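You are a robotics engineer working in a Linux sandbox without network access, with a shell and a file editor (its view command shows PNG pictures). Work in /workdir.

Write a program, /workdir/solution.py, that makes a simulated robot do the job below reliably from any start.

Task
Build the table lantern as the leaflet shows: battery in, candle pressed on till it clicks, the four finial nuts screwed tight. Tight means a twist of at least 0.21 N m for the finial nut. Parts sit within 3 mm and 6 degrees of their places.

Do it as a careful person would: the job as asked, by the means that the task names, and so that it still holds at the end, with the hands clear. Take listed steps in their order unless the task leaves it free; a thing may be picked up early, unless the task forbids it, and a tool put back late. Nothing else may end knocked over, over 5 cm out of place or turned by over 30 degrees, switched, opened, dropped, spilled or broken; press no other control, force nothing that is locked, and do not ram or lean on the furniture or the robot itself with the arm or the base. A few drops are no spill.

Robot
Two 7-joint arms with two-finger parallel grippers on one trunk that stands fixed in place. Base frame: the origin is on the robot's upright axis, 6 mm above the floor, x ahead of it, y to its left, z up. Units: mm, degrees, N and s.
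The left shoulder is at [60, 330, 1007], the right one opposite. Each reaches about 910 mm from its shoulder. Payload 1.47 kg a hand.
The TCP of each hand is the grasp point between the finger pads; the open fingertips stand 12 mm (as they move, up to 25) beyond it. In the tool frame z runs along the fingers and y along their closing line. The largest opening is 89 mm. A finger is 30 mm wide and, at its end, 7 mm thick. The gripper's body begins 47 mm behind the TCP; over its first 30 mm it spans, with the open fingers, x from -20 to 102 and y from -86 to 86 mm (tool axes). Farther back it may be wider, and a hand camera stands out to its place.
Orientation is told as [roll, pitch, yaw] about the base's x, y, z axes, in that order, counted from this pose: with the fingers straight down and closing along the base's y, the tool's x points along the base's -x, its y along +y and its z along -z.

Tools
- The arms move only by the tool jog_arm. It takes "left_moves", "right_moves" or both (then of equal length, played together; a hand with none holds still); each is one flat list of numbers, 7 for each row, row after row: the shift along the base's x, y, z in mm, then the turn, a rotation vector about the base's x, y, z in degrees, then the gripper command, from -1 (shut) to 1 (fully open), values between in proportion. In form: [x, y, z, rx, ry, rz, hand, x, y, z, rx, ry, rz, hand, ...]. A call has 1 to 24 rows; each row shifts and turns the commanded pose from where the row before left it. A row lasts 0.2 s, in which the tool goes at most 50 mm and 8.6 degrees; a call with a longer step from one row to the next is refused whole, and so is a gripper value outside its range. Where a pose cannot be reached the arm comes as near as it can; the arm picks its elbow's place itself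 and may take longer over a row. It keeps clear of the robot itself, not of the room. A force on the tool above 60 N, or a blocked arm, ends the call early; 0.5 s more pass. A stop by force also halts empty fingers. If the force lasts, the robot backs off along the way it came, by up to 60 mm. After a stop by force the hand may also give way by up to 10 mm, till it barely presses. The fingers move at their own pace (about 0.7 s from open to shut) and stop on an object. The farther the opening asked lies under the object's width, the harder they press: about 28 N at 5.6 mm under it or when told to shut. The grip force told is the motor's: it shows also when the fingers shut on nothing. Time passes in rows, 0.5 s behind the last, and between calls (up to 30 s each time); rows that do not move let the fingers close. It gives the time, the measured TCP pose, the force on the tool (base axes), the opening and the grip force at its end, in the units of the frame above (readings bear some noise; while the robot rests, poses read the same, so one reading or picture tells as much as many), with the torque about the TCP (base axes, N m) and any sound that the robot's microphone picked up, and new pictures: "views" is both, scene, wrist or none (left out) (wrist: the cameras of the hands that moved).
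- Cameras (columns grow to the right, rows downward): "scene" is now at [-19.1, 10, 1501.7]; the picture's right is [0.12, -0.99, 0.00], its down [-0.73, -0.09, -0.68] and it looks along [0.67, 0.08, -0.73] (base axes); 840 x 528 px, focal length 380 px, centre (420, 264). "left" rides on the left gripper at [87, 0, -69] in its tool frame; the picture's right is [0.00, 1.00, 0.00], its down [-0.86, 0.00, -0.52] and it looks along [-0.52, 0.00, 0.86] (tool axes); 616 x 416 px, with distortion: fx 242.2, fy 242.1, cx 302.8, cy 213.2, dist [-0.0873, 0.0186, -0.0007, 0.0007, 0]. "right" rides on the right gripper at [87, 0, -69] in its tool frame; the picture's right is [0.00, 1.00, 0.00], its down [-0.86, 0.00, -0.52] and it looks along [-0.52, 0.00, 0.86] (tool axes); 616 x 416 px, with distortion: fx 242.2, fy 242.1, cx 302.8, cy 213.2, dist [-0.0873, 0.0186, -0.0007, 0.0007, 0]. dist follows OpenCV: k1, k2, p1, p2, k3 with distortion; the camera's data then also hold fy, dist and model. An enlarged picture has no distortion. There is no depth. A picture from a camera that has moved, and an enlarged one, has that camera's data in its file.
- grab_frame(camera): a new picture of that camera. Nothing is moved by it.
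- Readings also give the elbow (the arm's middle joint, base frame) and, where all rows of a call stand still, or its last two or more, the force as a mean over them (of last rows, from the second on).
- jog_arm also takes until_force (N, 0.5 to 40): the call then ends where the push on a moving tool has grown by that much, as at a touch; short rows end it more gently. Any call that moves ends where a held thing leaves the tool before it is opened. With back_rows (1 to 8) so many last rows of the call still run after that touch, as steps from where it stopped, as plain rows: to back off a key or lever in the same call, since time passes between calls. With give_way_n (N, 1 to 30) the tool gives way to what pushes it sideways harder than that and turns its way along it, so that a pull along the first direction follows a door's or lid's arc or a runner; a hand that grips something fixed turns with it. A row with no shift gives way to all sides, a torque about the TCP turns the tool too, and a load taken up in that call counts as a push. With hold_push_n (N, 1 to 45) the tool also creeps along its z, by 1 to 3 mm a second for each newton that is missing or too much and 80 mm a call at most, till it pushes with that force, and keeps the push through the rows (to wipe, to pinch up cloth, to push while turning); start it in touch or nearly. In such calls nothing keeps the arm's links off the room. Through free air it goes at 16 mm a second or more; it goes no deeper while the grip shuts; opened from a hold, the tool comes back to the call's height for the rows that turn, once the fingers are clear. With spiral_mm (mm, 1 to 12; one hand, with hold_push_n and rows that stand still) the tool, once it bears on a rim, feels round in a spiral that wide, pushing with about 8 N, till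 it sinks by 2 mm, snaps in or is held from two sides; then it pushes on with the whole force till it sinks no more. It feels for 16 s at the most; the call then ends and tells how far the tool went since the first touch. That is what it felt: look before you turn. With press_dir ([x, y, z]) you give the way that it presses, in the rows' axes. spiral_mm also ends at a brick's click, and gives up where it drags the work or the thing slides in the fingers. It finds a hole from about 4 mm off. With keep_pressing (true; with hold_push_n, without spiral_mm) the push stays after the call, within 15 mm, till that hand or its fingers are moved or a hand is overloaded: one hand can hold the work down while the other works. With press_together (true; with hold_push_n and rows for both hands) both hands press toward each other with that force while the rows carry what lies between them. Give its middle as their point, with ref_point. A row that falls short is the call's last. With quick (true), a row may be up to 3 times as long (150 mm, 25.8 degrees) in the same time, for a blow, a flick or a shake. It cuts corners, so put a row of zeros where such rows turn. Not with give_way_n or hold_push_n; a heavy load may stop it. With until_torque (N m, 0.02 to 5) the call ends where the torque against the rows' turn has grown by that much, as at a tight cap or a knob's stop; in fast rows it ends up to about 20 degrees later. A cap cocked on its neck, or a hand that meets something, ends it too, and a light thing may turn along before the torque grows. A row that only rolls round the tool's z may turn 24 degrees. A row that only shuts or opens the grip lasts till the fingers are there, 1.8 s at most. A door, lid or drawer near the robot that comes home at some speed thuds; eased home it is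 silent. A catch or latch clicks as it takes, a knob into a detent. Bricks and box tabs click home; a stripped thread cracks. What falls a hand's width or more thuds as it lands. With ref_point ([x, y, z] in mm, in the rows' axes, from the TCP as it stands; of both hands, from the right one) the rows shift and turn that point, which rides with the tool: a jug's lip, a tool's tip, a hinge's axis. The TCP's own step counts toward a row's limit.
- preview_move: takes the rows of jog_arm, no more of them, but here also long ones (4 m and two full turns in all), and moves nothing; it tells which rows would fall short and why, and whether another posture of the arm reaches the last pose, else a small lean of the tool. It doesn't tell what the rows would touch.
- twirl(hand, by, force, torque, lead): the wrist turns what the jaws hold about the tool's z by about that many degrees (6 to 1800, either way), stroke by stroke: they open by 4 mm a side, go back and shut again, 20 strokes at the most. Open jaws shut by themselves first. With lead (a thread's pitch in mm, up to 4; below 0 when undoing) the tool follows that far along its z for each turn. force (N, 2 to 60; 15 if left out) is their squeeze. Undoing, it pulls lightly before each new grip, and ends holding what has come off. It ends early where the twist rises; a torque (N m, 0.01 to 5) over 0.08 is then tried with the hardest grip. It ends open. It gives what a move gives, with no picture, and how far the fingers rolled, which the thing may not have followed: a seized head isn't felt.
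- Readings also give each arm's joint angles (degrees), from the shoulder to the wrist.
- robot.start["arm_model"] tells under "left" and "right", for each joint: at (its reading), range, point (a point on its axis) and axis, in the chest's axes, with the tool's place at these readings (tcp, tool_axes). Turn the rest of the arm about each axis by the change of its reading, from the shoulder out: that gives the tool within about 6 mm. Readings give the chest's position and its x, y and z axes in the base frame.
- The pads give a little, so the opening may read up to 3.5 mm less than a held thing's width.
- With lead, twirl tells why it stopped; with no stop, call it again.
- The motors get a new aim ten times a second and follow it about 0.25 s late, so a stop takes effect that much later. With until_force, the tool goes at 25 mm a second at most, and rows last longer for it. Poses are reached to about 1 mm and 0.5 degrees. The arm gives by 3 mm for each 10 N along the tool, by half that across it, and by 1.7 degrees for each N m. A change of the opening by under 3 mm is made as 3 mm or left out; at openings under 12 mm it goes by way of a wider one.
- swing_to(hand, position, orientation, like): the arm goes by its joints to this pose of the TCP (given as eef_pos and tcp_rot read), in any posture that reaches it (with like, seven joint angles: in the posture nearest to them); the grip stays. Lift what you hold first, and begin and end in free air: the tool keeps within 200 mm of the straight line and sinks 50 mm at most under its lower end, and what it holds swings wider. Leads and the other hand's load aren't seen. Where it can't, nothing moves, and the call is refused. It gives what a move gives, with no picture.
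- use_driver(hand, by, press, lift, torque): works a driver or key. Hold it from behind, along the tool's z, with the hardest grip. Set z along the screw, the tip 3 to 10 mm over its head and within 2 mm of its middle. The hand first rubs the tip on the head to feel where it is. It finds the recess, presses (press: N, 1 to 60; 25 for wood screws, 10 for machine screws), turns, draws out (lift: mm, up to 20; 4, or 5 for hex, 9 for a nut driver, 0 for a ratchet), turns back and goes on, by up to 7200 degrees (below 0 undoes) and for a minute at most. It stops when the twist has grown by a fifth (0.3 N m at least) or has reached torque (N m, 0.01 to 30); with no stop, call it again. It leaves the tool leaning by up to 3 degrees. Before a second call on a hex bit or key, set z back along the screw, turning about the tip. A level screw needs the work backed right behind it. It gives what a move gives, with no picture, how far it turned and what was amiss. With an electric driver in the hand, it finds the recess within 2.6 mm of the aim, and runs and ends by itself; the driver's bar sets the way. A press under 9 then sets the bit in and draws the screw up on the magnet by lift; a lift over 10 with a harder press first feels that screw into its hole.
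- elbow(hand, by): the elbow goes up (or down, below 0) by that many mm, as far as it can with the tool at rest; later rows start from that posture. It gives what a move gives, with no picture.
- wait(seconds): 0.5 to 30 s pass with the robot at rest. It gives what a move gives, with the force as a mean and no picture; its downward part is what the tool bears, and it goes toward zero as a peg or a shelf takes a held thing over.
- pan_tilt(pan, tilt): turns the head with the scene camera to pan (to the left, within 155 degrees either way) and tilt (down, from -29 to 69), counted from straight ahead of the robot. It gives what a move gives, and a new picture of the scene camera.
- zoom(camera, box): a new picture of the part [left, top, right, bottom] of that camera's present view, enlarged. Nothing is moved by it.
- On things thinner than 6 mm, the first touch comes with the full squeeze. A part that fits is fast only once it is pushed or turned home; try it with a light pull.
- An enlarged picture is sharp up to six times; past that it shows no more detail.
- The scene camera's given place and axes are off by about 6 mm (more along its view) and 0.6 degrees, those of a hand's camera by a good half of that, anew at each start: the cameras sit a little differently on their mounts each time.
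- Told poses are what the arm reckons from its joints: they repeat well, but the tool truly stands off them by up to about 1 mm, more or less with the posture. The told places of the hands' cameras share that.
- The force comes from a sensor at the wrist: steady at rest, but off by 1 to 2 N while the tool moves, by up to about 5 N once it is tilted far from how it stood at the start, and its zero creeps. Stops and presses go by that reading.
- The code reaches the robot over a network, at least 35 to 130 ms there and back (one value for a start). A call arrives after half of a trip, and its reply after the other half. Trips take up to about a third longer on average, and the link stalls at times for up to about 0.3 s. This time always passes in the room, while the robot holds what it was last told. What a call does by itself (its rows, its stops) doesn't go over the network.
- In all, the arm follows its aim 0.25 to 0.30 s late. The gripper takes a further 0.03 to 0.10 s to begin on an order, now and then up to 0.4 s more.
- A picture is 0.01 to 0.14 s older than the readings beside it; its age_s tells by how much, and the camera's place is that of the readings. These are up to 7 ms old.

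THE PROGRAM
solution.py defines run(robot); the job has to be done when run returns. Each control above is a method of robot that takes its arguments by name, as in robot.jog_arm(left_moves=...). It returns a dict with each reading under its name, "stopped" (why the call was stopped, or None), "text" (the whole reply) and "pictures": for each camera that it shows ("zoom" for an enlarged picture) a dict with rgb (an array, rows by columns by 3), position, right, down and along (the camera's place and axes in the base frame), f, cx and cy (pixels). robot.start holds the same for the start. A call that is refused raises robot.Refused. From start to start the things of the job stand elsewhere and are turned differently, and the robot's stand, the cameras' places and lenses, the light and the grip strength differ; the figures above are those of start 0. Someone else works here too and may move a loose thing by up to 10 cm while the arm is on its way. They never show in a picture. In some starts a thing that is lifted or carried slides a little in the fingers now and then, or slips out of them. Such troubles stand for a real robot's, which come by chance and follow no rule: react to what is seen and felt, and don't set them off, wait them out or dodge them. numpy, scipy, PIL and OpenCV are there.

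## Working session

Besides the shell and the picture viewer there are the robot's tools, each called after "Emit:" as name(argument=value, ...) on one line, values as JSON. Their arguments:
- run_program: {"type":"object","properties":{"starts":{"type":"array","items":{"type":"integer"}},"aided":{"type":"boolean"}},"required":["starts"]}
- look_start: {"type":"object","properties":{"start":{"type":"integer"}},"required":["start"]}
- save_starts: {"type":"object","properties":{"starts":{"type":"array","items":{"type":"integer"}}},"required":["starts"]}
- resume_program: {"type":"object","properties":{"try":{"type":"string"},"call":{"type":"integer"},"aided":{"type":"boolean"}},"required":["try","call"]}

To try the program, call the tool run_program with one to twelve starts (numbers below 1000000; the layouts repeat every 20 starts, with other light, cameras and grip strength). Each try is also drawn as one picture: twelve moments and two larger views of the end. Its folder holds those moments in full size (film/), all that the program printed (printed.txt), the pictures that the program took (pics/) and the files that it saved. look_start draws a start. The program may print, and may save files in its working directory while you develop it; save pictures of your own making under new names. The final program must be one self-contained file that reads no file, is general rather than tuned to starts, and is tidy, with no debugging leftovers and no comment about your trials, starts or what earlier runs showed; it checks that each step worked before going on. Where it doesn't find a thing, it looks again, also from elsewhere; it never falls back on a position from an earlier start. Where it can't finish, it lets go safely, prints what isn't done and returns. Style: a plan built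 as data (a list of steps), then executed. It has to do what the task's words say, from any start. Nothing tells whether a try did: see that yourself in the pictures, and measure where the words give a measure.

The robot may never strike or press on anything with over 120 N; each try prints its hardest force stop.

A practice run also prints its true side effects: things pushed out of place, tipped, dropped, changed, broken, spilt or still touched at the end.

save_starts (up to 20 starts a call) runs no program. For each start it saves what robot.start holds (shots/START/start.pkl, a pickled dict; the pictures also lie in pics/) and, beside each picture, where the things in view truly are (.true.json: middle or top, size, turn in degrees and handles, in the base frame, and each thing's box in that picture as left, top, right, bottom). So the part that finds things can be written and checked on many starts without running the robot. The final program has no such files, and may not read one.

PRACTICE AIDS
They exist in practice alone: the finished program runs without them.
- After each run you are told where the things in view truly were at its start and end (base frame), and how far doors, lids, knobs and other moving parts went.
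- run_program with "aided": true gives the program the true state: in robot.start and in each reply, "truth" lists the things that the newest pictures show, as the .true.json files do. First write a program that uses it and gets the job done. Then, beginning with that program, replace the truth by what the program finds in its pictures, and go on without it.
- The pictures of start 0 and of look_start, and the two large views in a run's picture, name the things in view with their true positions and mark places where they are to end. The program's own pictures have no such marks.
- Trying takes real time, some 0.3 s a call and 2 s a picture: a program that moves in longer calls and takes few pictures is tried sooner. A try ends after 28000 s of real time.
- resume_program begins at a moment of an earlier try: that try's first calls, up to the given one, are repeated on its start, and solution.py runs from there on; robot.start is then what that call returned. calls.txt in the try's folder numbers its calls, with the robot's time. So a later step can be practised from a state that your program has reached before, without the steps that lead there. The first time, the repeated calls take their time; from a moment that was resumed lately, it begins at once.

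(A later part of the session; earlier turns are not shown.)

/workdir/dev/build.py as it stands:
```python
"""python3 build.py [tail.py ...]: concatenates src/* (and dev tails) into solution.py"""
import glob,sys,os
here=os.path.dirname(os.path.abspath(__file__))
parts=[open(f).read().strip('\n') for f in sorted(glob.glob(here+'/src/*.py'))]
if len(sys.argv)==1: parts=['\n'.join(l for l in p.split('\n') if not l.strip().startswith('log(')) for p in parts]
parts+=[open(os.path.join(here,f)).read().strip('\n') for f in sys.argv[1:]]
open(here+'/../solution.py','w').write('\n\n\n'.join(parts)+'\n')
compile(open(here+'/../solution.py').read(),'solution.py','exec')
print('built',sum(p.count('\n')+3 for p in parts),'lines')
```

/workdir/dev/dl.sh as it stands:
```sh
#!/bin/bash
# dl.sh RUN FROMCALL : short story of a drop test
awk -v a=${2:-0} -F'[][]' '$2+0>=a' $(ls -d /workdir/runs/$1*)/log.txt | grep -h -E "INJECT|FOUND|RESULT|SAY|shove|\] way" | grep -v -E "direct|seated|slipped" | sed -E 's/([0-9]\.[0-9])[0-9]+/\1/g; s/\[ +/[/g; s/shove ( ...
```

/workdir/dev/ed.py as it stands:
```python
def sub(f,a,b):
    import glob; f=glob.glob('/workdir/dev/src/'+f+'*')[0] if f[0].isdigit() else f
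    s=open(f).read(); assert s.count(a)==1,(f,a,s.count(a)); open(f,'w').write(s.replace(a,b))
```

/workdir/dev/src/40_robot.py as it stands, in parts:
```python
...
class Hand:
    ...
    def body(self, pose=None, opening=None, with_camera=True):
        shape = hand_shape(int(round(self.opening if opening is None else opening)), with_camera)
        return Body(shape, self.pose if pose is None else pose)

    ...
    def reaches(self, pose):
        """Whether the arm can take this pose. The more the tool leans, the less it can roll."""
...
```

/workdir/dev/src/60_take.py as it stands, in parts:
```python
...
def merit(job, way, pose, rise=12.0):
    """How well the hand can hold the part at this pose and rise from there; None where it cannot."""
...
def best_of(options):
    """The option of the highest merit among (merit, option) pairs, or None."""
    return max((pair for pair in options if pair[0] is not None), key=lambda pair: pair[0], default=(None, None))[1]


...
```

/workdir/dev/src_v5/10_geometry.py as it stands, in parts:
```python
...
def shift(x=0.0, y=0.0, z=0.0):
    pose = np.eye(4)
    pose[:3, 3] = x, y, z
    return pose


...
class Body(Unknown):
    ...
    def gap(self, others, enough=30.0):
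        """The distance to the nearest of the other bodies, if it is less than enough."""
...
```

```bash
cd /workdir/dev; grep "SAY\|REFUSED" ../runs/063_start36/log.txt | sed 's/  */ /g; s/\. / /g' | cut -c1-150
```

```text
[688] SAY ok 1 [603 278 835.] tilt 90 roll 0 [ 56 82 -49 133 26 -88 55.] None
[690] SAY unfold {'cocked': np.False_} [ 15 80 -86 29 -94 -84 71.]
[704] SAY ok 2 [574 259 835.] tilt 60 roll 30 [ 83 55 -64 150 8 -37 64.] None
[707] SAY ok 3 [560 229 835.] tilt 75 roll -19 [-71 82 63 152 -17 -50 -78.] None
[712] SAY ok 4 [ 569 -415 925.] tilt 60 roll -6 [-116 7 105 137 -170 15 168.] None
[717] SAY ok 5 [536 413 835.] tilt 90 roll 1 [ 57 96 -52 147 36 -86 75.] None
[718] SAY unfold {'cocked': np.False_} [ 18 77 -72 36 -110 -79 154.]
[730] SAY ok 6 [598 327 835.] tilt 75 roll 29 [ 50 26 -34 135 -120 51 164.] None
[736] SAY ok 7 [526 334 835.] tilt 60 roll 0 [ 48 42 -51 159 -11 -70 34.] None
[742] SAY ok 8 [ 604 -302 925.] tilt 90 roll 50 [ 24 44 -23 141 3 -92 -34.] None
[750] SAY ok 9 [528 385 835.] tilt 90 roll 29 [ 6 26 11 150 -129 91 174.] None
[755] SAY ok 10 [612 378 835.] tilt 60 roll 36 [ -68 33 60 133 -165 32 175.] None
[759] SAY ok 11 [541 380 835.] tilt 90 roll -35 [-80 75 38 133 -80 -54 -26.] None
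[766] SAY ok 12 [ 558 -256 925.] tilt 90 roll 30 [-27 42 22 147 -33 -88 -31.] None
[772] SAY ok 13 [546 281 835.] tilt 60 roll 0 [ 44 36 -42 156 -11 -66 26.] None
[775] SAY ok 14 [546 198 835.] tilt 90 roll -47 [-42 72 36 139 -51 -76 -67.] None
[778] SAY ok 15 [558 281 835.] tilt 90 roll 13 [ 84 96 -52 146 44 -62 73.] None
[783] SAY unfold {'cocked': np.True_} [ -87 21 82 142 -175 40 138.]
[794] SAY ok 16 [ 604 -354 925.] tilt 75 roll 19 [-21 27 21 148 3 -69 -28.] None
[800] SAY ok 17 [540 248 835.] tilt 75 roll -15 [-19 46 14 149 -29 -82 -17.] None
[804] SAY ok 18 [535 412 835.] tilt 75 roll 21 [ 12 51 -29 149 -10 -95 48.] None
[810] SAY ok 19 [532 356 835.] tilt 90 roll 0 [ 61 94 -51 147 36 -90 73.] None
[815] SAY ok 20 [ 559 -414 925.] tilt 75 roll -17 [-36 25 17 155 -19 -71 21.] None
[820] SAY ok 21 [551 275 835.] tilt 90 roll 35 [ 18 30 13 143 -122 90 170.] None
[825] SAY ok 22 [556 334 835.] tilt 60 roll 17 [ 25 32 -27 154 -6 -64 32.] None
[827] SAY The lantern is built.
```

```bash
cd /workdir/dev; python3 - <<'E'
from ed import sub
sub('60','''        pose = best_of((merit(job, way, pose), pose) for pose in poses if (fingers @ pose[2, :3]).min() + pose[2, 3] > floor + 1)
''','''        poses = [pose for pose in poses if (fingers @ pose[2, :3]).min() + pose[2, 3] > floor + 1 and not astride(job, way, pose)]
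        pose = best_of((merit(job, way, pose), pose) for pose in poses)
''')
sub('60','''def plan_rest(job, way, spots, seat):''','''def astride(job, way, pose):
    """Whether a pin of the tray would come between the fingers that hold the part at this pose."""
    tool = pose @ inv(way.hold)
    return way.hand.reaches(tool) and way.hand.body(tool @ shift(z=-4), 0).gap([job.stores["tray"]], 1) < 1


def plan_rest(job, way, spots, seat):''')
E
cd ..; for f in runs/0[0-5]*/printed.txt; do d=$(dirname $f); if grep -q slipped $f && ! grep -qs INJECT $d/log.txt; then echo -n "$(basename $d):$(grep -c slipped $f) "; fi; done; echo; cd dev; OMP_NUM_THREADS=1 timeout 300 python3 o_near.py 059_start33:21 nut 0 10 0 4 7| cut -c1-200
```

```text
030_start10:2 035_start16:2 037_start21:1 037_start23:1 037_start24:1 037_start25:2 037_start28:1 042_start21:1 042_start25:2 058_start33:1 058_start34:2 058_start35:3 058_start36:1 058_start37:1 058_start40:1 059_start33:2 059_start34:2 059_start36:5 059_start37:1 
0 [62. 90.] yaw 90: pushl0(15@9 h11 t35)l75[tilt 15 roll 109]>(513,182 tilt 75 roll -6)l0 11s
4 [-52.  95.] up: pushl0(15@9 h1 t35)l45>(513,182 tilt 45 roll -6)l0 11s
7 [87. 40.] yaw 97: FAIL 26s
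```

```bash
cd /workdir/dev; python3 build.py; python3 lint.py | grep -v "unused local"; python3 build.py t_dev.py; df -h /workdir | tail -1
```

```text
built 2438 lines
unused globals {'run'}
longest line 140
built 2568 lines
/dev/vda        252G   29G   53G  35% /
```

Emit:
run_program(starts=[10,16,21,23,24,25,28,33,34,35,36,40])

```text
start 10: the program ran to its end; ended at 2478 s after 1343 calls; force stops 0; side effects: none; picture: runs/064_start10/film.png
truly, at the start (base frame, mm): lantern base middle [759.0, 40.0, 830.0], turned -74.0 degrees; lantern battery middle [791.0, 360.0, 757.0], turned -91.0 degrees; grooved post middle [636.0, 316.0, 816.0], turned -91.0 degrees; skirt board middle [618.0, -159.0, 764.0], turned -106.0 degrees; lattice panel middle [585.0, -278.0, 796.0], turned -106.0 degrees; grooved post middle [635.0, 251.0, 816.0], turned -91.0 degrees; skirt board middle [666.0, -172.0, 764.0], turned -106.0 degrees; lattice panel middle [633.0, -292.0, 796.0], turned -106.0 degrees; grooved post middle [571.0, 317.0, 816.0], turned -91.0 degrees; skirt board middle [715.0, -186.0, 764.0], turned -106.0 degrees; lattice panel middle [681.0, -305.0, 796.0], turned -106.0 degrees; grooved post middle [570.0, 252.0, 816.0], turned -91.0 degrees; skirt board middle [763.0, -199.0, 764.0], turned -106.0 degrees; lattice panel middle [730.0, -318.0, 796.0], turned -106.0 degrees; top frame middle [617.0, 425.0, 759.0], turned -91.0 degrees; lantern roof middle [767.0, 447.0, 768.0], turned -91.0 degrees
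truly, at the end (base frame, mm): lantern base middle [578.0, 38.0, 830.0], turned -92.0 degrees; grooved post middle [528.0, 92.0, 832.0], turned -91.0 degrees; skirt board middle [630.0, 36.0, 784.0], turned 88.0 degrees; lattice panel middle [630.0, 35.0, 852.0], turned -92.0 degrees; grooved post middle [523.0, -12.0, 832.0], turned -91.0 degrees; skirt board middle [579.0, 90.0, 784.0], turned 177.0 degrees; lattice panel middle [580.0, 90.0, 852.0], turned 177.0 degrees; grooved post middle [632.0, 87.0, 832.0], turned -92.0 degrees; skirt board middle [575.0, -14.0, 784.0], turned 178.0 degrees; lattice panel middle [576.0, -14.0, 852.0], turned 177.0 degrees; grooved post middle [628.0, -17.0, 832.0], turned -93.0 degrees; skirt board middle [526.0, 40.0, 784.0], turned 88.0 degrees; lattice panel middle [526.0, 40.0, 852.0], turned -93.0 degrees; top frame middle [578.0, 37.0, 907.0], turned -93.0 degrees; lantern roof middle [578.0, 38.0, 926.0], turned -122.0 degrees; electric candle middle [578.0, 38.0, 805.0], turned -93.0 degrees
battery in: the battery has slipped out of the fingers
finial nut 3 tight: the fingers did not close on the finial nut
finial nut 4 tight: the finial nut has slipped out of the fingers
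The lantern is built.

start 16: the program ran to its end; ended at 2148 s after 1210 calls; force stops 0; side effects: none; picture: runs/064_start16/film.png
truly, at the start (base frame, mm): lantern base middle [818.0, 124.0, 835.0], turned -70.0 degrees; lantern battery middle [748.0, 396.0, 761.0], turned -82.0 degrees; grooved post middle [601.0, 330.0, 821.0], turned -82.0 degrees; skirt board middle [614.0, -118.0, 769.0], turned -88.0 degrees; lattice panel middle [618.0, -242.0, 800.0], turned -88.0 degrees; grooved post middle [610.0, 265.0, 821.0], turned -82.0 degrees; skirt board middle [664.0, -116.0, 769.0], turned -88.0 degrees; lattice panel middle [668.0, -240.0, 800.0], turned -88.0 degrees; grooved post middle [536.0, 320.0, 821.0], turned -82.0 degrees; skirt board middle [714.0, -115.0, 769.0], turned -88.0 degrees; lattice panel middle [718.0, -239.0, 800.0], turned -88.0 degrees; grooved post middle [546.0, 256.0, 821.0], turned -82.0 degrees; skirt board middle [764.0, -113.0, 769.0], turned -88.0 degrees; lattice panel middle [768.0, -237.0, 800.0], turned -88.0 degrees; top frame middle [566.0, 434.0, 764.0], turned -82.0 degrees; lantern roof middle [711.0, 479.0, 773.0], turned -82.0 degrees
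truly, at the end (base frame, mm): lantern base middle [601.0, 14.0, 835.0], turned -87.0 degrees; lantern battery middle [601.0, 14.0, 781.0], turned -87.0 degrees; grooved post middle [546.0, 63.0, 837.0], turned -88.0 degrees; skirt board middle [653.0, 16.0, 789.0], turned 93.0 degrees; lattice panel middle [653.0, 16.0, 856.0], turned -87.0 degrees; grooved post middle [552.0, -41.0, 837.0], turned -87.0 degrees; skirt board middle [599.0, 66.0, 789.0], turned 3.0 degrees; lattice panel middle [599.0, 65.0, 856.0], turned -177.0 degrees; grooved post middle [650.0, 69.0, 837.0], turned -87.0 degrees; skirt board middle [605.0, -38.0, 789.0], turned -177.0 degrees; lattice panel middle [604.0, -38.0, 856.0], turned -177.0 degrees; grooved post middle [656.0, -35.0, 837.0], turned -87.0 degrees; skirt board middle [549.0, 10.0, 789.0], turned -86.0 degrees; lattice panel middle [549.0, 11.0, 856.0], turned -87.0 degrees; top frame middle [601.0, 15.0, 912.0], turned -86.0 degrees; lantern roof middle [603.0, 14.0, 931.0], turned -118.0 degrees
The lantern is built.

start 21: the program ran to its end; ended at 2133 s after 1185 calls; force stops 0; side effects: none; picture: runs/064_start21/film.png
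truly, at the start (base frame, mm): lantern base middle [793.0, 24.0, 842.0], turned -98.0 degrees; lantern battery middle [772.0, 327.0, 769.0], turned -91.0 degrees; grooved post middle [617.0, 284.0, 828.0], turned -91.0 degrees; skirt board middle [593.0, -259.0, 776.0], turned -85.0 degrees; lattice panel middle [605.0, -382.0, 808.0], turned -85.0 degrees; grooved post middle [615.0, 219.0, 828.0], turned -91.0 degrees; skirt board middle [643.0, -254.0, 776.0], turned -85.0 degrees; lattice panel middle [654.0, -378.0, 808.0], turned -85.0 degrees; grooved post middle [552.0, 285.0, 828.0], turned -91.0 degrees; skirt board middle [693.0, -250.0, 776.0], turned -85.0 degrees; lattice panel middle [704.0, -373.0, 808.0], turned -85.0 degrees; grooved post middle [550.0, 220.0, 828.0], turned -91.0 degrees; skirt board middle [743.0, -245.0, 776.0], turned -85.0 degrees; lattice panel middle [754.0, -368.0, 808.0], turned -85.0 degrees; top frame middle [599.0, 393.0, 771.0], turned -91.0 degrees; lantern roof middle [749.0, 414.0, 780.0], turned -91.0 degrees
truly, at the end (base frame, mm): lantern base middle [582.0, 12.0, 842.0], turned -89.0 degrees; grooved post middle [529.0, 63.0, 844.0], turned -89.0 degrees; grooved post middle [531.0, -41.0, 844.0], turned -89.0 degrees; grooved post middle [633.0, 65.0, 844.0], turned -89.0 degrees; skirt board middle [582.0, -40.0, 796.0], turned -179.0 degrees; lattice panel middle [583.0, -40.0, 864.0], turned 1.0 degrees; grooved post middle [635.0, -39.0, 844.0], turned -89.0 degrees; skirt board middle [530.0, 11.0, 796.0], turned -89.0 degrees; lattice panel middle [531.0, 11.0, 864.0], turned 91.0 degrees; top frame middle [582.0, 12.0, 919.0], turned -89.0 degrees; lantern roof middle [583.0, 12.0, 938.0],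 turned -122.0 degrees; finial nut middle [633.0, 65.0, 939.0], turned -128.0 degrees; finial nut middle [635.0, -39.0, 939.0], turned -131.0 degrees; finial nut middle [529.0, 63.0, 939.0], turned -133.0 degrees; finial nut middle [531.0, -41.0, 939.0], turned -132.0 degrees; lantern parts board middle [662.0, 313.0, 768.0], turned -91.0 degrees
The lantern is built.

start 23: the program ran to its end; ended at 3638 s after 2120 calls; force stops 0; side effects: lantern finial1 is still touched; picture: runs/064_start23/film.png
truly, at the start (base frame, mm): lantern base middle [770.0, 25.0, 825.0], turned -89.0 degrees; lantern battery middle [783.0, 339.0, 751.0], turned -98.0 degrees; grooved post middle [623.0, 317.0, 811.0], turned -98.0 degrees; skirt board middle [580.0, -232.0, 759.0], turned -82.0 degrees; lattice panel middle [598.0, -354.0, 790.0], turned -82.0 degrees; grooved post middle [614.0, 252.0, 811.0], turned -98.0 degrees; skirt board middle [629.0, -224.0, 759.0], turned -82.0 degrees; lattice panel middle [647.0, -347.0, 790.0], turned -82.0 degrees; grooved post middle [559.0, 326.0, 811.0], turned -98.0 degrees; skirt board middle [679.0, -217.0, 759.0], turned -82.0 degrees; lattice panel middle [697.0, -340.0, 790.0], turned -82.0 degrees; grooved post middle [550.0, 262.0, 811.0], turned -98.0 degrees; skirt board middle [728.0, -210.0, 759.0], turned -82.0 degrees; lattice panel middle [746.0, -332.0, 790.0], turned -82.0 degrees; top frame middle [619.0, 426.0, 754.0], turned -98.0 degrees; lantern roof middle [771.0, 428.0, 763.0], turned -98.0 degrees
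truly, at the end (base frame, mm): lantern base middle [586.0, 13.0, 825.0], turned -89.0 degrees; lantern battery middle [586.0, 13.0, 771.0], turned 0.0 degrees; grooved post middle [533.0, 64.0, 827.0], turned -88.0 degrees; skirt board middle [638.0, 14.0, 779.0], turned 91.0 degrees; lattice panel middle [639.0, 14.0, 846.0], turned 92.0 degrees; grooved post middle [536.0, -41.0, 827.0], turned -89.0 degrees; skirt board middle [584.0, 65.0, 779.0], turned -178.0 degrees; lattice panel middle [584.0, 65.0, 846.0], turned 1.0 degrees; grooved post middle [637.0, 66.0, 827.0], turned -87.0 degrees; skirt board middle [534.0, 12.0, 779.0], turned -88.0 degrees; lattice panel middle [588.0, -40.0, 846.0], turned 2.0 degrees; grooved post middle [640.0, -38.0, 827.0], turned -88.0 degrees; skirt board middle [588.0, -39.0, 779.0], turned -178.0 degrees; lattice panel middle [535.0, 11.0, 846.0], turned 92.0 degrees; top frame middle [586.0, 13.0, 902.0], turned -89.0 degrees; lantern roof middle [772.0, 430.0, 763.0], turned -99.0 degrees
skirt board 3: the skirt board has slipped out of the fingers
skirt board 4: the skirt board is not where it was
finial nut 1 tight: the finial nut has slipped out of the fingers
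finial nut 1 tight: the fingers did not close on the finial nut
finial nut 1 tight: the finial nut has slipped out of the fingers
finial nut 2 tight: the finial nut does not go in
finial nut 2 tight: the finial nut met something on its way down
finial nut 2 tight: there is no room to put the finial nut down
finial nut 2 tight: there is no room to put the finial nut down
finial nut 2 tight: there is no room to put the finial nut down
finial nut 2 tight: there is no room to put the finial nut down
finial nut 2 tight: there is no room to put the finial nut down
finial nut 2 tight: there is no room to put the finial nut down
finial nut 2 tight: there is no room to put the finial nut down
finial nut 2 tight: there is no room to put the finial nut down
finial nut 2 tight: there is no room to put the finial nut down
finial nut 2 tight: there is no room to put the finial nut down
giving up: there is no room to put the finial nut down
giving up: swing_to was refused: it found no way there; nothing moved
Not done: finial nut 2 tight; finial nut 3 tight; finial nut 4 tight; roof; hands clear

start 24: the program ran to its end; ended at 2223 s after 1273 calls; force stops 0; side effects: none; picture: runs/064_start24/film.png
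truly, at the start (base frame, mm): lantern base middle [761.0, 54.0, 836.0], turned -77.0 degrees; lantern battery middle [776.0, 360.0, 763.0], turned -85.0 degrees; grooved post middle [625.0, 302.0, 822.0], turned -85.0 degrees; skirt board middle [592.0, -154.0, 770.0], turned -95.0 degrees; lattice panel middle [581.0, -278.0, 802.0], turned -95.0 degrees; grooved post middle [631.0, 237.0, 822.0], turned -85.0 degrees; skirt board middle [642.0, -159.0, 770.0], turned -95.0 degrees; lattice panel middle [631.0, -282.0, 802.0], turned -95.0 degrees; grooved post middle [561.0, 296.0, 822.0], turned -85.0 degrees; skirt board middle [692.0, -163.0, 770.0], turned -95.0 degrees; lattice panel middle [681.0, -286.0, 802.0], turned -95.0 degrees; grooved post middle [566.0, 231.0, 822.0], turned -85.0 degrees; skirt board middle [741.0, -167.0, 770.0], turned -95.0 degrees; lattice panel middle [731.0, -291.0, 802.0], turned -95.0 degrees; top frame middle [596.0, 408.0, 765.0], turned -85.0 degrees; lantern roof middle [743.0, 445.0, 774.0], turned -85.0 degrees
truly, at the end (base frame, mm): lantern base middle [573.0, 43.0, 836.0], turned -89.0 degrees; grooved post middle [520.0, 94.0, 838.0], turned -89.0 degrees; grooved post middle [521.0, -10.0, 838.0], turned -89.0 degrees; grooved post middle [624.0, 95.0, 838.0], turned -89.0 degrees; skirt board middle [573.0, -10.0, 790.0], turned -179.0 degrees; lattice panel middle [573.0, -9.0, 858.0], turned -179.0 degrees; grooved post middle [625.0, -8.0, 838.0], turned -89.0 degrees; skirt board middle [520.0, 42.0, 790.0], turned 91.0 degrees; lattice panel middle [520.0, 42.0, 858.0], turned -89.0 degrees; top frame middle [572.0, 42.0, 913.0], turned -89.0 degrees; lantern roof middle [573.0, 43.0, 932.0],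 turned -119.0 degrees; finial nut middle [624.0, 96.0, 933.0], turned -130.0 degrees; finial nut middle [626.0, -8.0, 933.0], turned -128.0 degrees; finial nut middle [520.0, 94.0, 933.0], turned -130.0 degrees; finial nut middle [522.0, -10.0, 933.0], turned -129.0 degrees; lantern parts board middle [668.0, 336.0, 762.0], turned -85.0 degrees
The lantern is built.

start 25: the program ran to its end; ended at 1828 s after 979 calls; force stops 0; side effects: none; picture: runs/064_start25/film.png
truly, at the start (base frame, mm): lantern base middle [789.0, 111.0, 840.0], turned -82.0 degrees; lantern battery middle [758.0, 409.0, 766.0], turned -82.0 degrees; grooved post middle [611.0, 343.0, 826.0], turned -82.0 degrees; skirt board middle [611.0, -146.0, 774.0], turned -94.0 degrees; lattice panel middle [602.0, -270.0, 805.0], turned -94.0 degrees; grooved post middle [620.0, 279.0, 826.0], turned -82.0 degrees; skirt board middle [661.0, -150.0, 774.0], turned -94.0 degrees; lattice panel middle [652.0, -274.0, 805.0], turned -94.0 degrees; grooved post middle [547.0, 334.0, 826.0], turned -82.0 degrees; skirt board middle [711.0, -154.0, 774.0], turned -94.0 degrees; lattice panel middle [702.0, -277.0, 805.0], turned -94.0 degrees; grooved post middle [556.0, 269.0, 826.0], turned -82.0 degrees; skirt board middle [761.0, -157.0, 774.0], turned -94.0 degrees; lattice panel middle [752.0, -281.0, 805.0], turned -94.0 degrees; top frame middle [576.0, 447.0, 769.0], turned -82.0 degrees; lantern roof middle [722.0, 492.0, 778.0], turned -82.0 degrees
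truly, at the end (base frame, mm): lantern base middle [584.0, 30.0, 840.0], turned -88.0 degrees; lantern battery middle [584.0, 30.0, 787.0], turned -88.0 degrees; grooved post middle [530.0, 80.0, 842.0], turned -88.0 degrees; skirt board middle [636.0, 31.0, 794.0], turned -88.0 degrees; lattice panel middle [602.0, -270.0, 805.0], turned -94.0 degrees; grooved post middle [534.0, -25.0, 842.0], turned -88.0 degrees; skirt board middle [583.0, 81.0, 794.0], turned -178.0 degrees; lattice panel middle [652.0, -274.0, 805.0], turned -94.0 degrees; grooved post middle [634.0, 84.0, 842.0], turned -88.0 degrees; skirt board middle [728.0, -141.0, 767.0], turned -94.0 degrees; lattice panel middle [701.0, -277.0, 805.0], turned -94.0 degrees; grooved post middle [638.0, -20.0, 842.0], turned -89.0 degrees; skirt board middle [735.0, -141.0, 768.0], turned -94.0 degrees; lattice panel middle [751.0, -281.0, 805.0], turned -94.0 degrees; top frame middle [576.0, 447.0, 769.0], turned -82.0 degrees; lantern roof middle [722.0, 492.0, 778.0], turned -82.0 degrees
skirt board 3: the skirt board has slipped out of the fingers
skirt board 3: the skirt board has slipped out of the fingers
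skirt board 3: the skirt board is nowhere to be found
Not done: skirt board 3; skirt board 4; lattice panel 1; lattice panel 2; lattice panel 3; lattice panel 4; top frame; finial nut 1 tight; finial nut

start 28: the program ran to its end; ended at 2168 s after 1211 calls; force stops 0; side effects: none; picture: runs/064_start28/film.png
truly, at the start (base frame, mm): lantern base middle [744.0, 46.0, 830.0], turned -79.0 degrees; lantern battery middle [746.0, 350.0, 756.0], turned -83.0 degrees; grooved post middle [598.0, 286.0, 815.0], turned -83.0 degrees; skirt board middle [604.0, -227.0, 763.0], turned -93.0 degrees; lattice panel middle [597.0, -351.0, 795.0], turned -93.0 degrees; grooved post middle [606.0, 221.0, 815.0], turned -83.0 degrees; skirt board middle [654.0, -229.0, 763.0], turned -93.0 degrees; lattice panel middle [647.0, -353.0, 795.0], turned -93.0 degrees; grooved post middle [533.0, 278.0, 815.0], turned -83.0 degrees; skirt board middle [704.0, -232.0, 763.0], turned -93.0 degrees; lattice panel middle [697.0, -356.0, 795.0], turned -93.0 degrees; grooved post middle [541.0, 213.0, 815.0], turned -83.0 degrees; skirt board middle [754.0, -235.0, 763.0], turned -93.0 degrees; lattice panel middle [747.0, -358.0, 795.0], turned -93.0 degrees; top frame middle [564.0, 390.0, 758.0], turned -83.0 degrees; lantern roof middle [710.0, 433.0, 767.0], turned -83.0 degrees
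truly, at the end (base frame, mm): lantern base middle [562.0, 11.0, 830.0], turned -88.0 degrees; lantern battery middle [562.0, 11.0, 776.0], turned -89.0 degrees; grooved post middle [508.0, 62.0, 831.0], turned -88.0 degrees; skirt board middle [614.0, 13.0, 783.0], turned -88.0 degrees; lattice panel middle [613.0, 13.0, 851.0], turned -88.0 degrees; grooved post middle [512.0, -42.0, 831.0], turned -87.0 degrees; skirt board middle [561.0, 63.0, 783.0], turned -178.0 degrees; lattice panel middle [560.0, 64.0, 851.0], turned -178.0 degrees; grooved post middle [612.0, 65.0, 831.0], turned -89.0 degrees; skirt board middle [564.0, -41.0, 783.0], turned -178.0 degrees; lattice panel middle [563.0, -40.0, 851.0], turned -178.0 degrees; grooved post middle [616.0, -39.0, 831.0], turned -88.0 degrees; skirt board middle [510.0, 10.0, 783.0], turned 92.0 degrees; lattice panel middle [510.0, 9.0, 851.0], turned -88.0 degrees; top frame middle [562.0, 12.0, 906.0], turned -89.0 degrees; lantern roof middle [563.0, 11.0, 925.0], turned -119.0 degrees
finial nut 2 tight: the fingers did not close on the finial nut
The lantern is built.

start 33: the program ran to its end; ended at 2263 s after 1291 calls; force stops 0; side effects: none; picture: runs/064_start33/film.png
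truly, at the start (base frame, mm): lantern base middle [750.0, 76.0, 842.0], turned -82.0 degrees; lantern battery middle [771.0, 353.0, 769.0], turned -82.0 degrees; grooved post middle [624.0, 286.0, 828.0], turned -82.0 degrees; skirt board middle [603.0, -174.0, 776.0], turned -96.0 degrees; lattice panel middle [590.0, -297.0, 808.0], turned -96.0 degrees; grooved post middle [633.0, 222.0, 828.0], turned -82.0 degrees; skirt board middle [652.0, -179.0, 776.0], turned -96.0 degrees; lattice panel middle [640.0, -303.0, 808.0], turned -96.0 degrees; grooved post middle [559.0, 277.0, 828.0], turned -82.0 degrees; skirt board middle [702.0, -184.0, 776.0], turned -96.0 degrees; lattice panel middle [689.0, -308.0, 808.0], turned -96.0 degrees; grooved post middle [569.0, 213.0, 828.0], turned -82.0 degrees; skirt board middle [752.0, -190.0, 776.0], turned -96.0 degrees; lattice panel middle [739.0, -313.0, 808.0], turned -96.0 degrees; top frame middle [588.0, 390.0, 771.0], turned -82.0 degrees; lantern roof middle [733.0, 436.0, 780.0], turned -82.0 degrees
truly, at the end (base frame, mm): lantern base middle [576.0, 43.0, 842.0], turned -87.0 degrees; grooved post middle [521.0, 93.0, 844.0], turned -87.0 degrees; grooved post middle [527.0, -11.0, 844.0], turned -86.0 degrees; skirt board middle [573.0, 95.0, 796.0], turned -177.0 degrees; grooved post middle [625.0, 98.0, 844.0], turned -89.0 degrees; skirt board middle [578.0, -8.0, 796.0], turned -177.0 degrees; lattice panel middle [579.0, -9.0, 864.0], turned -177.0 degrees; grooved post middle [630.0, -6.0, 844.0], turned -87.0 degrees; skirt board middle [523.0, 42.0, 796.0], turned 93.0 degrees; lattice panel middle [523.0, 41.0, 864.0], turned -87.0 degrees; top frame middle [576.0, 43.0, 919.0],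 turned -87.0 degrees; lantern roof middle [576.0, 43.0, 938.0], turned -117.0 degrees; finial nut middle [625.0, 98.0, 939.0], turned -123.0 degrees; finial nut middle [630.0, -6.0, 939.0], turned -92.0 degrees; finial nut middle [521.0, 93.0, 939.0], turned -127.0 degrees; finial nut middle [526.0, -11.0, 939.0], turned -93.0 degrees
finial nut 4 tight: the nut bears only 0.17 N m
The lantern is built.

start 34: the program ran to its end; ended at 2324 s after 1265 calls; force stops 0; side effects: none; picture: runs/064_start34/film.png
truly, at the start (base frame, mm): lantern base middle [781.0, 46.0, 839.0], turned -85.0 degrees; grooved post middle [615.0, 300.0, 825.0], turned -90.0 degrees; skirt board middle [572.0, -169.0, 773.0], turned -84.0 degrees; lattice panel middle [585.0, -292.0, 804.0], turned -84.0 degrees; grooved post middle [615.0, 235.0, 825.0], turned -90.0 degrees; skirt board middle [622.0, -164.0, 773.0], turned -84.0 degrees; lattice panel middle [635.0, -287.0, 804.0], turned -84.0 degrees; grooved post middle [550.0, 300.0, 825.0], turned -90.0 degrees; skirt board middle [672.0, -158.0, 773.0], turned -84.0 degrees; lattice panel middle [685.0, -282.0, 804.0], turned -84.0 degrees; grooved post middle [550.0, 235.0, 825.0], turned -90.0 degrees; skirt board middle [722.0, -153.0, 773.0], turned -84.0 degrees; lattice panel middle [734.0, -276.0, 804.0], turned -84.0 degrees; top frame middle [596.0, 408.0, 768.0], turned -90.0 degrees; lantern roof middle [746.0, 431.0, 777.0], turned -90.0 degrees; electric candle middle [706.0, 345.0, 794.0], turned -90.0 degrees
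truly, at the end (base frame, mm): lantern base middle [571.0, 44.0, 839.0], turned -87.0 degrees; grooved post middle [517.0, 93.0, 841.0], turned -87.0 degrees; skirt board middle [623.0, 47.0, 793.0], turned 93.0 degrees; lattice panel middle [624.0, 47.0, 860.0], turned 93.0 degrees; grooved post middle [522.0, -11.0, 841.0], turned -86.0 degrees; skirt board middle [568.0, 96.0, 793.0], turned -176.0 degrees; lattice panel middle [569.0, 96.0, 860.0], turned 3.0 degrees; grooved post middle [621.0, 99.0, 841.0], turned -87.0 degrees; skirt board middle [575.0, -8.0, 793.0], turned -176.0 degrees; lattice panel middle [575.0, -8.0, 860.0], turned 4.0 degrees; grooved post middle [626.0, -5.0, 841.0], turned -87.0 degrees; skirt board middle [519.0, 40.0, 793.0], turned -87.0 degrees; lattice panel middle [520.0, 41.0, 860.0], turned 93.0 degrees; top frame middle [572.0, 43.0, 916.0], turned -87.0 degrees; lantern roof middle [572.0, 43.0, 935.0], turned -117.0 degrees; electric candle middle [571.0, 44.0, 814.0], turned -99.0 degrees
candle pressed on: the candle is not where it was
The lantern is built.

start 35: the program ran to its end; ended at 2669 s after 1450 calls; force stops 0; side effects: none; picture: runs/064_start35/film.png
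truly, at the start (base frame, mm): lantern base middle [828.0, -1.0, 831.0], turned -91.0 degrees; lantern battery middle [786.0, 262.0, 757.0], turned -101.0 degrees; grooved post middle [625.0, 248.0, 816.0], turned -101.0 degrees; skirt board middle [582.0, -222.0, 764.0], turned -87.0 degrees; lattice panel middle [588.0, -345.0, 796.0], turned -87.0 degrees; grooved post middle [613.0, 184.0, 816.0], turned -101.0 degrees; skirt board middle [632.0, -219.0, 764.0], turned -87.0 degrees; lattice panel middle [638.0, -343.0, 796.0], turned -87.0 degrees; grooved post middle [561.0, 260.0, 816.0], turned -101.0 degrees; skirt board middle [682.0, -217.0, 764.0], turned -87.0 degrees; lattice panel middle [688.0, -341.0, 796.0], turned -87.0 degrees; grooved post middle [549.0, 197.0, 816.0], turned -101.0 degrees; skirt board middle [732.0, -215.0, 764.0], turned -87.0 degrees; lattice panel middle [738.0, -338.0, 796.0], turned -87.0 degrees; top frame middle [626.0, 358.0, 759.0], turned -101.0 degrees; lantern roof middle [778.0, 352.0, 768.0], turned -101.0 degrees
truly, at the end (base frame, mm): lantern base middle [570.0, 16.0, 831.0], turned -89.0 degrees; lantern battery middle [570.0, 15.0, 777.0], turned 148.0 degrees; grooved post middle [621.0, 69.0, 832.0], turned -90.0 degrees; skirt board middle [622.0, 17.0, 784.0], turned 91.0 degrees; grooved post middle [517.0, 67.0, 832.0], turned 91.0 degrees; skirt board middle [570.0, 68.0, 784.0], turned -179.0 degrees; lattice panel middle [569.0, 68.0, 852.0], turned 2.0 degrees; grooved post middle [519.0, -37.0, 832.0], turned -179.0 degrees; skirt board middle [571.0, -35.0, 784.0], turned -179.0 degrees; lattice panel middle [572.0, -36.0, 852.0], turned 1.0 degrees; grooved post middle [624.0, -35.0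, 832.0], turned -90.0 degrees; skirt board middle [518.0, 14.0, 784.0], turned -89.0 degrees; lattice panel middle [518.0, 15.0, 852.0], turned 91.0 degrees; top frame middle [570.0, 16.0, 907.0], turned -89.0 degrees; lantern roof middle [571.0, 16.0, 926.0], turned -119.0 degrees; electric candle middle [570.0, 16.0, 806.0], turned -88.0 degrees
battery in: the battery has slipped out of the fingers
battery in: the battery has slipped out of the fingers
post 2: the post has slipped out of the fingers
post 2: the post has slipped out of the fingers
The lantern is built.

start 36: the program ran to its end; ended at 2087 s after 1150 calls; force stops 0; side effects: none; picture: runs/064_start36/film.png
truly, at the start (base frame, mm): lantern base middle [818.0, 124.0, 835.0], turned -70.0 degrees; lantern battery middle [748.0, 396.0, 761.0], turned -82.0 degrees; grooved post middle [601.0, 330.0, 821.0], turned -82.0 degrees; skirt board middle [614.0, -118.0, 769.0], turned -88.0 degrees; lattice panel middle [618.0, -242.0, 800.0], turned -88.0 degrees; grooved post middle [610.0, 265.0, 821.0], turned -82.0 degrees; skirt board middle [664.0, -116.0, 769.0], turned -88.0 degrees; lattice panel middle [668.0, -240.0, 800.0], turned -88.0 degrees; grooved post middle [536.0, 320.0, 821.0], turned -82.0 degrees; skirt board middle [714.0, -115.0, 769.0], turned -88.0 degrees; lattice panel middle [718.0, -239.0, 800.0], turned -88.0 degrees; grooved post middle [546.0, 256.0, 821.0], turned -82.0 degrees; skirt board middle [764.0, -113.0, 769.0], turned -88.0 degrees; lattice panel middle [768.0, -237.0, 800.0], turned -88.0 degrees; top frame middle [566.0, 434.0, 764.0], turned -82.0 degrees; lantern roof middle [711.0, 479.0, 773.0], turned -82.0 degrees
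truly, at the end (base frame, mm): lantern base middle [622.0, 16.0, 835.0], turned -89.0 degrees; lantern battery middle [622.0, 16.0, 781.0], turned -89.0 degrees; grooved post middle [569.0, 67.0, 837.0], turned -89.0 degrees; skirt board middle [674.0, 17.0, 789.0], turned -89.0 degrees; lattice panel middle [675.0, 17.0, 856.0], turned -89.0 degrees; grooved post middle [572.0, -37.0, 837.0], turned -88.0 degrees; skirt board middle [621.0, 68.0, 789.0], turned -179.0 degrees; lattice panel middle [622.0, 69.0, 856.0], turned -179.0 degrees; grooved post middle [673.0, 70.0, 837.0], turned -89.0 degrees; skirt board middle [624.0, -35.0, 789.0], turned 1.0 degrees; lattice panel middle [624.0, -36.0, 856.0], turned -179.0 degrees; grooved post middle [675.0, -35.0, 837.0], turned -88.0 degrees; skirt board middle [570.0, 15.0, 789.0], turned -89.0 degrees; lattice panel middle [570.0, 16.0, 856.0], turned -89.0 degrees; top frame middle [623.0, 16.0, 912.0], turned -89.0 degrees; lantern roof middle [622.0, 16.0, 931.0], turned -137.0 degrees
roof: the roof has slipped out of the fingers
The lantern is built.

start 40: the program ran to its end; ended at 2207 s after 1205 calls; force stops 0; side effects: none; picture: runs/064_start40/film.png
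truly, at the start (base frame, mm): lantern base middle [764.0, 26.0, 828.0], turned -81.0 degrees; lantern battery middle [758.0, 348.0, 754.0], turned -75.0 degrees; grooved post middle [620.0, 265.0, 814.0], turned -75.0 degrees; skirt board middle [600.0, -175.0, 762.0], turned -80.0 degrees; lattice panel middle [621.0, -297.0, 793.0], turned -80.0 degrees; grooved post middle [637.0, 203.0, 814.0], turned -75.0 degrees; skirt board middle [649.0, -167.0, 762.0], turned -80.0 degrees; lattice panel middle [670.0, -289.0, 793.0], turned -80.0 degrees; grooved post middle [557.0, 249.0, 814.0], turned -75.0 degrees; skirt board middle [698.0, -158.0, 762.0], turned -80.0 degrees; lattice panel middle [719.0, -280.0, 793.0], turned -80.0 degrees; grooved post middle [574.0, 186.0, 814.0], turned -75.0 degrees; skirt board middle [748.0, -150.0, 762.0], turned -80.0 degrees; lattice panel middle [769.0, -272.0, 793.0], turned -80.0 degrees; top frame middle [573.0, 365.0, 757.0], turned -75.0 degrees; lantern roof middle [712.0, 426.0, 766.0], turned -75.0 degrees
truly, at the end (base frame, mm): lantern base middle [576.0, 19.0, 828.0], turned -90.0 degrees; lantern battery middle [576.0, 19.0, 775.0], turned -96.0 degrees; grooved post middle [524.0, 70.0, 830.0], turned -90.0 degrees; skirt board middle [628.0, 18.0, 782.0], turned -90.0 degrees; lattice panel middle [628.0, 18.0, 849.0], turned 90.0 degrees; grooved post middle [525.0, -33.0, 830.0], turned 179.0 degrees; skirt board middle [576.0, 71.0, 782.0], turned 0.0 degrees; lattice panel middle [576.0, 70.0, 849.0], turned 0.0 degrees; grooved post middle [628.0, 71.0, 830.0], turned -90.0 degrees; skirt board middle [576.0, -33.0, 782.0], turned 180.0 degrees; lattice panel middle [576.0, -34.0, 849.0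], turned 0.0 degrees; grooved post middle [628.0, -33.0, 830.0], turned -89.0 degrees; skirt board middle [524.0, 19.0, 782.0], turned 90.0 degrees; lattice panel middle [525.0, 19.0, 849.0], turned 90.0 degrees; top frame middle [576.0, 19.0, 905.0], turned -90.0 degrees; lantern roof middle [576.0, 19.0, 924.0], turned -120.0 degrees
post 3: the post has slipped out of the fingers
The lantern is built.
```

```bash
cd /workdir; wc -l dev/src/*.py; cd dev; ./dl.sh 064_start23 | tail -80
```

```text
    22 dev/src/00_head.py
   274 dev/src/10_geometry.py
   207 dev/src/20_kit.py
   299 dev/src/30_vision.py
   333 dev/src/40_robot.py
   257 dev/src/50_job.py
   136 dev/src/55_find.py
   192 dev/src/60_take.py
   239 dev/src/65_push.py
   367 dev/src/70_seat.py
   105 dev/src/90_plan.py
  2431 total
[139] way left [-2.6 -0. 35.1 179.3 0. 15.6] 
[648] shove r44 188.8 0 36.0 21.6
[703] shove r44 190.6 0 36.0 21.5
[756] shove r0 102.5 15 0.0 13.0
[795] shove r44 192.5 0 36.0 21.4
[855] shove r0 171.6 15 0.0 21.9
[897] shove r0 171.6 15 0.0 22.0
[936] shove r0 107.4 15 0.0 13.0
[970] shove r0 107.4 15 0.0 13.1
[1013] shove r0 171.6 15 0.0 23.5
[1051] shove r44 81.6 15 0.0 14.1
[1090] shove r44 81.6 15 0.0 13.7
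[1130] shove l0 317.2 60 0.0 16.3
[1177] shove r0 171.6 15 0.0 22.8
[1218] shove l0 317.2 60 0.0 16.2
[1265] shove r0 108.2 15 0.0 13.4
[1304] shove r0 171.6 15 0.0 23.4
[1342] shove r44 171.6 15 0.0 23.5
[1384] shove r44 81.6 15 0.0 16.8
[1423] shove r0 171.6 15 0.0 23.6
[1465] way right [-24.3 -18. 44.1 -29.5 -110.4 -110.4 ] 
[1489] way right [40.1 0. 48.6 -0. -180. -0. ] 
[1506] SAY 4: the is not where it was
[1539] way right [37.0 -18. 23.0 -90. 0. 0. ] 
[1560] way right [40.1 0. 48.6 -0. -180. -0. ] 
[1846] SAY finial nut 1 tight: the fingers did not close on the finial nut
[1996] way left [-6.1 0. 8.6 0. 0. 0. ] 
[2060] SAY finial nut 2 tight: the finial nut does not go in
[2071] SAY finial nut 2 tight: the finial nut met something on its way down
[2076] SAY finial nut 2 tight: there is no room to put the finial nut down
[2112] SAY giving up: there is no room to put the finial nut down
[2118] SAY giving up: swing_to was refused: it found no way there; nothing moved
[2120] SAY Not done: finial nut 2 tight; finial nut 3 tight; finial nut 4 tight; roof; han
```

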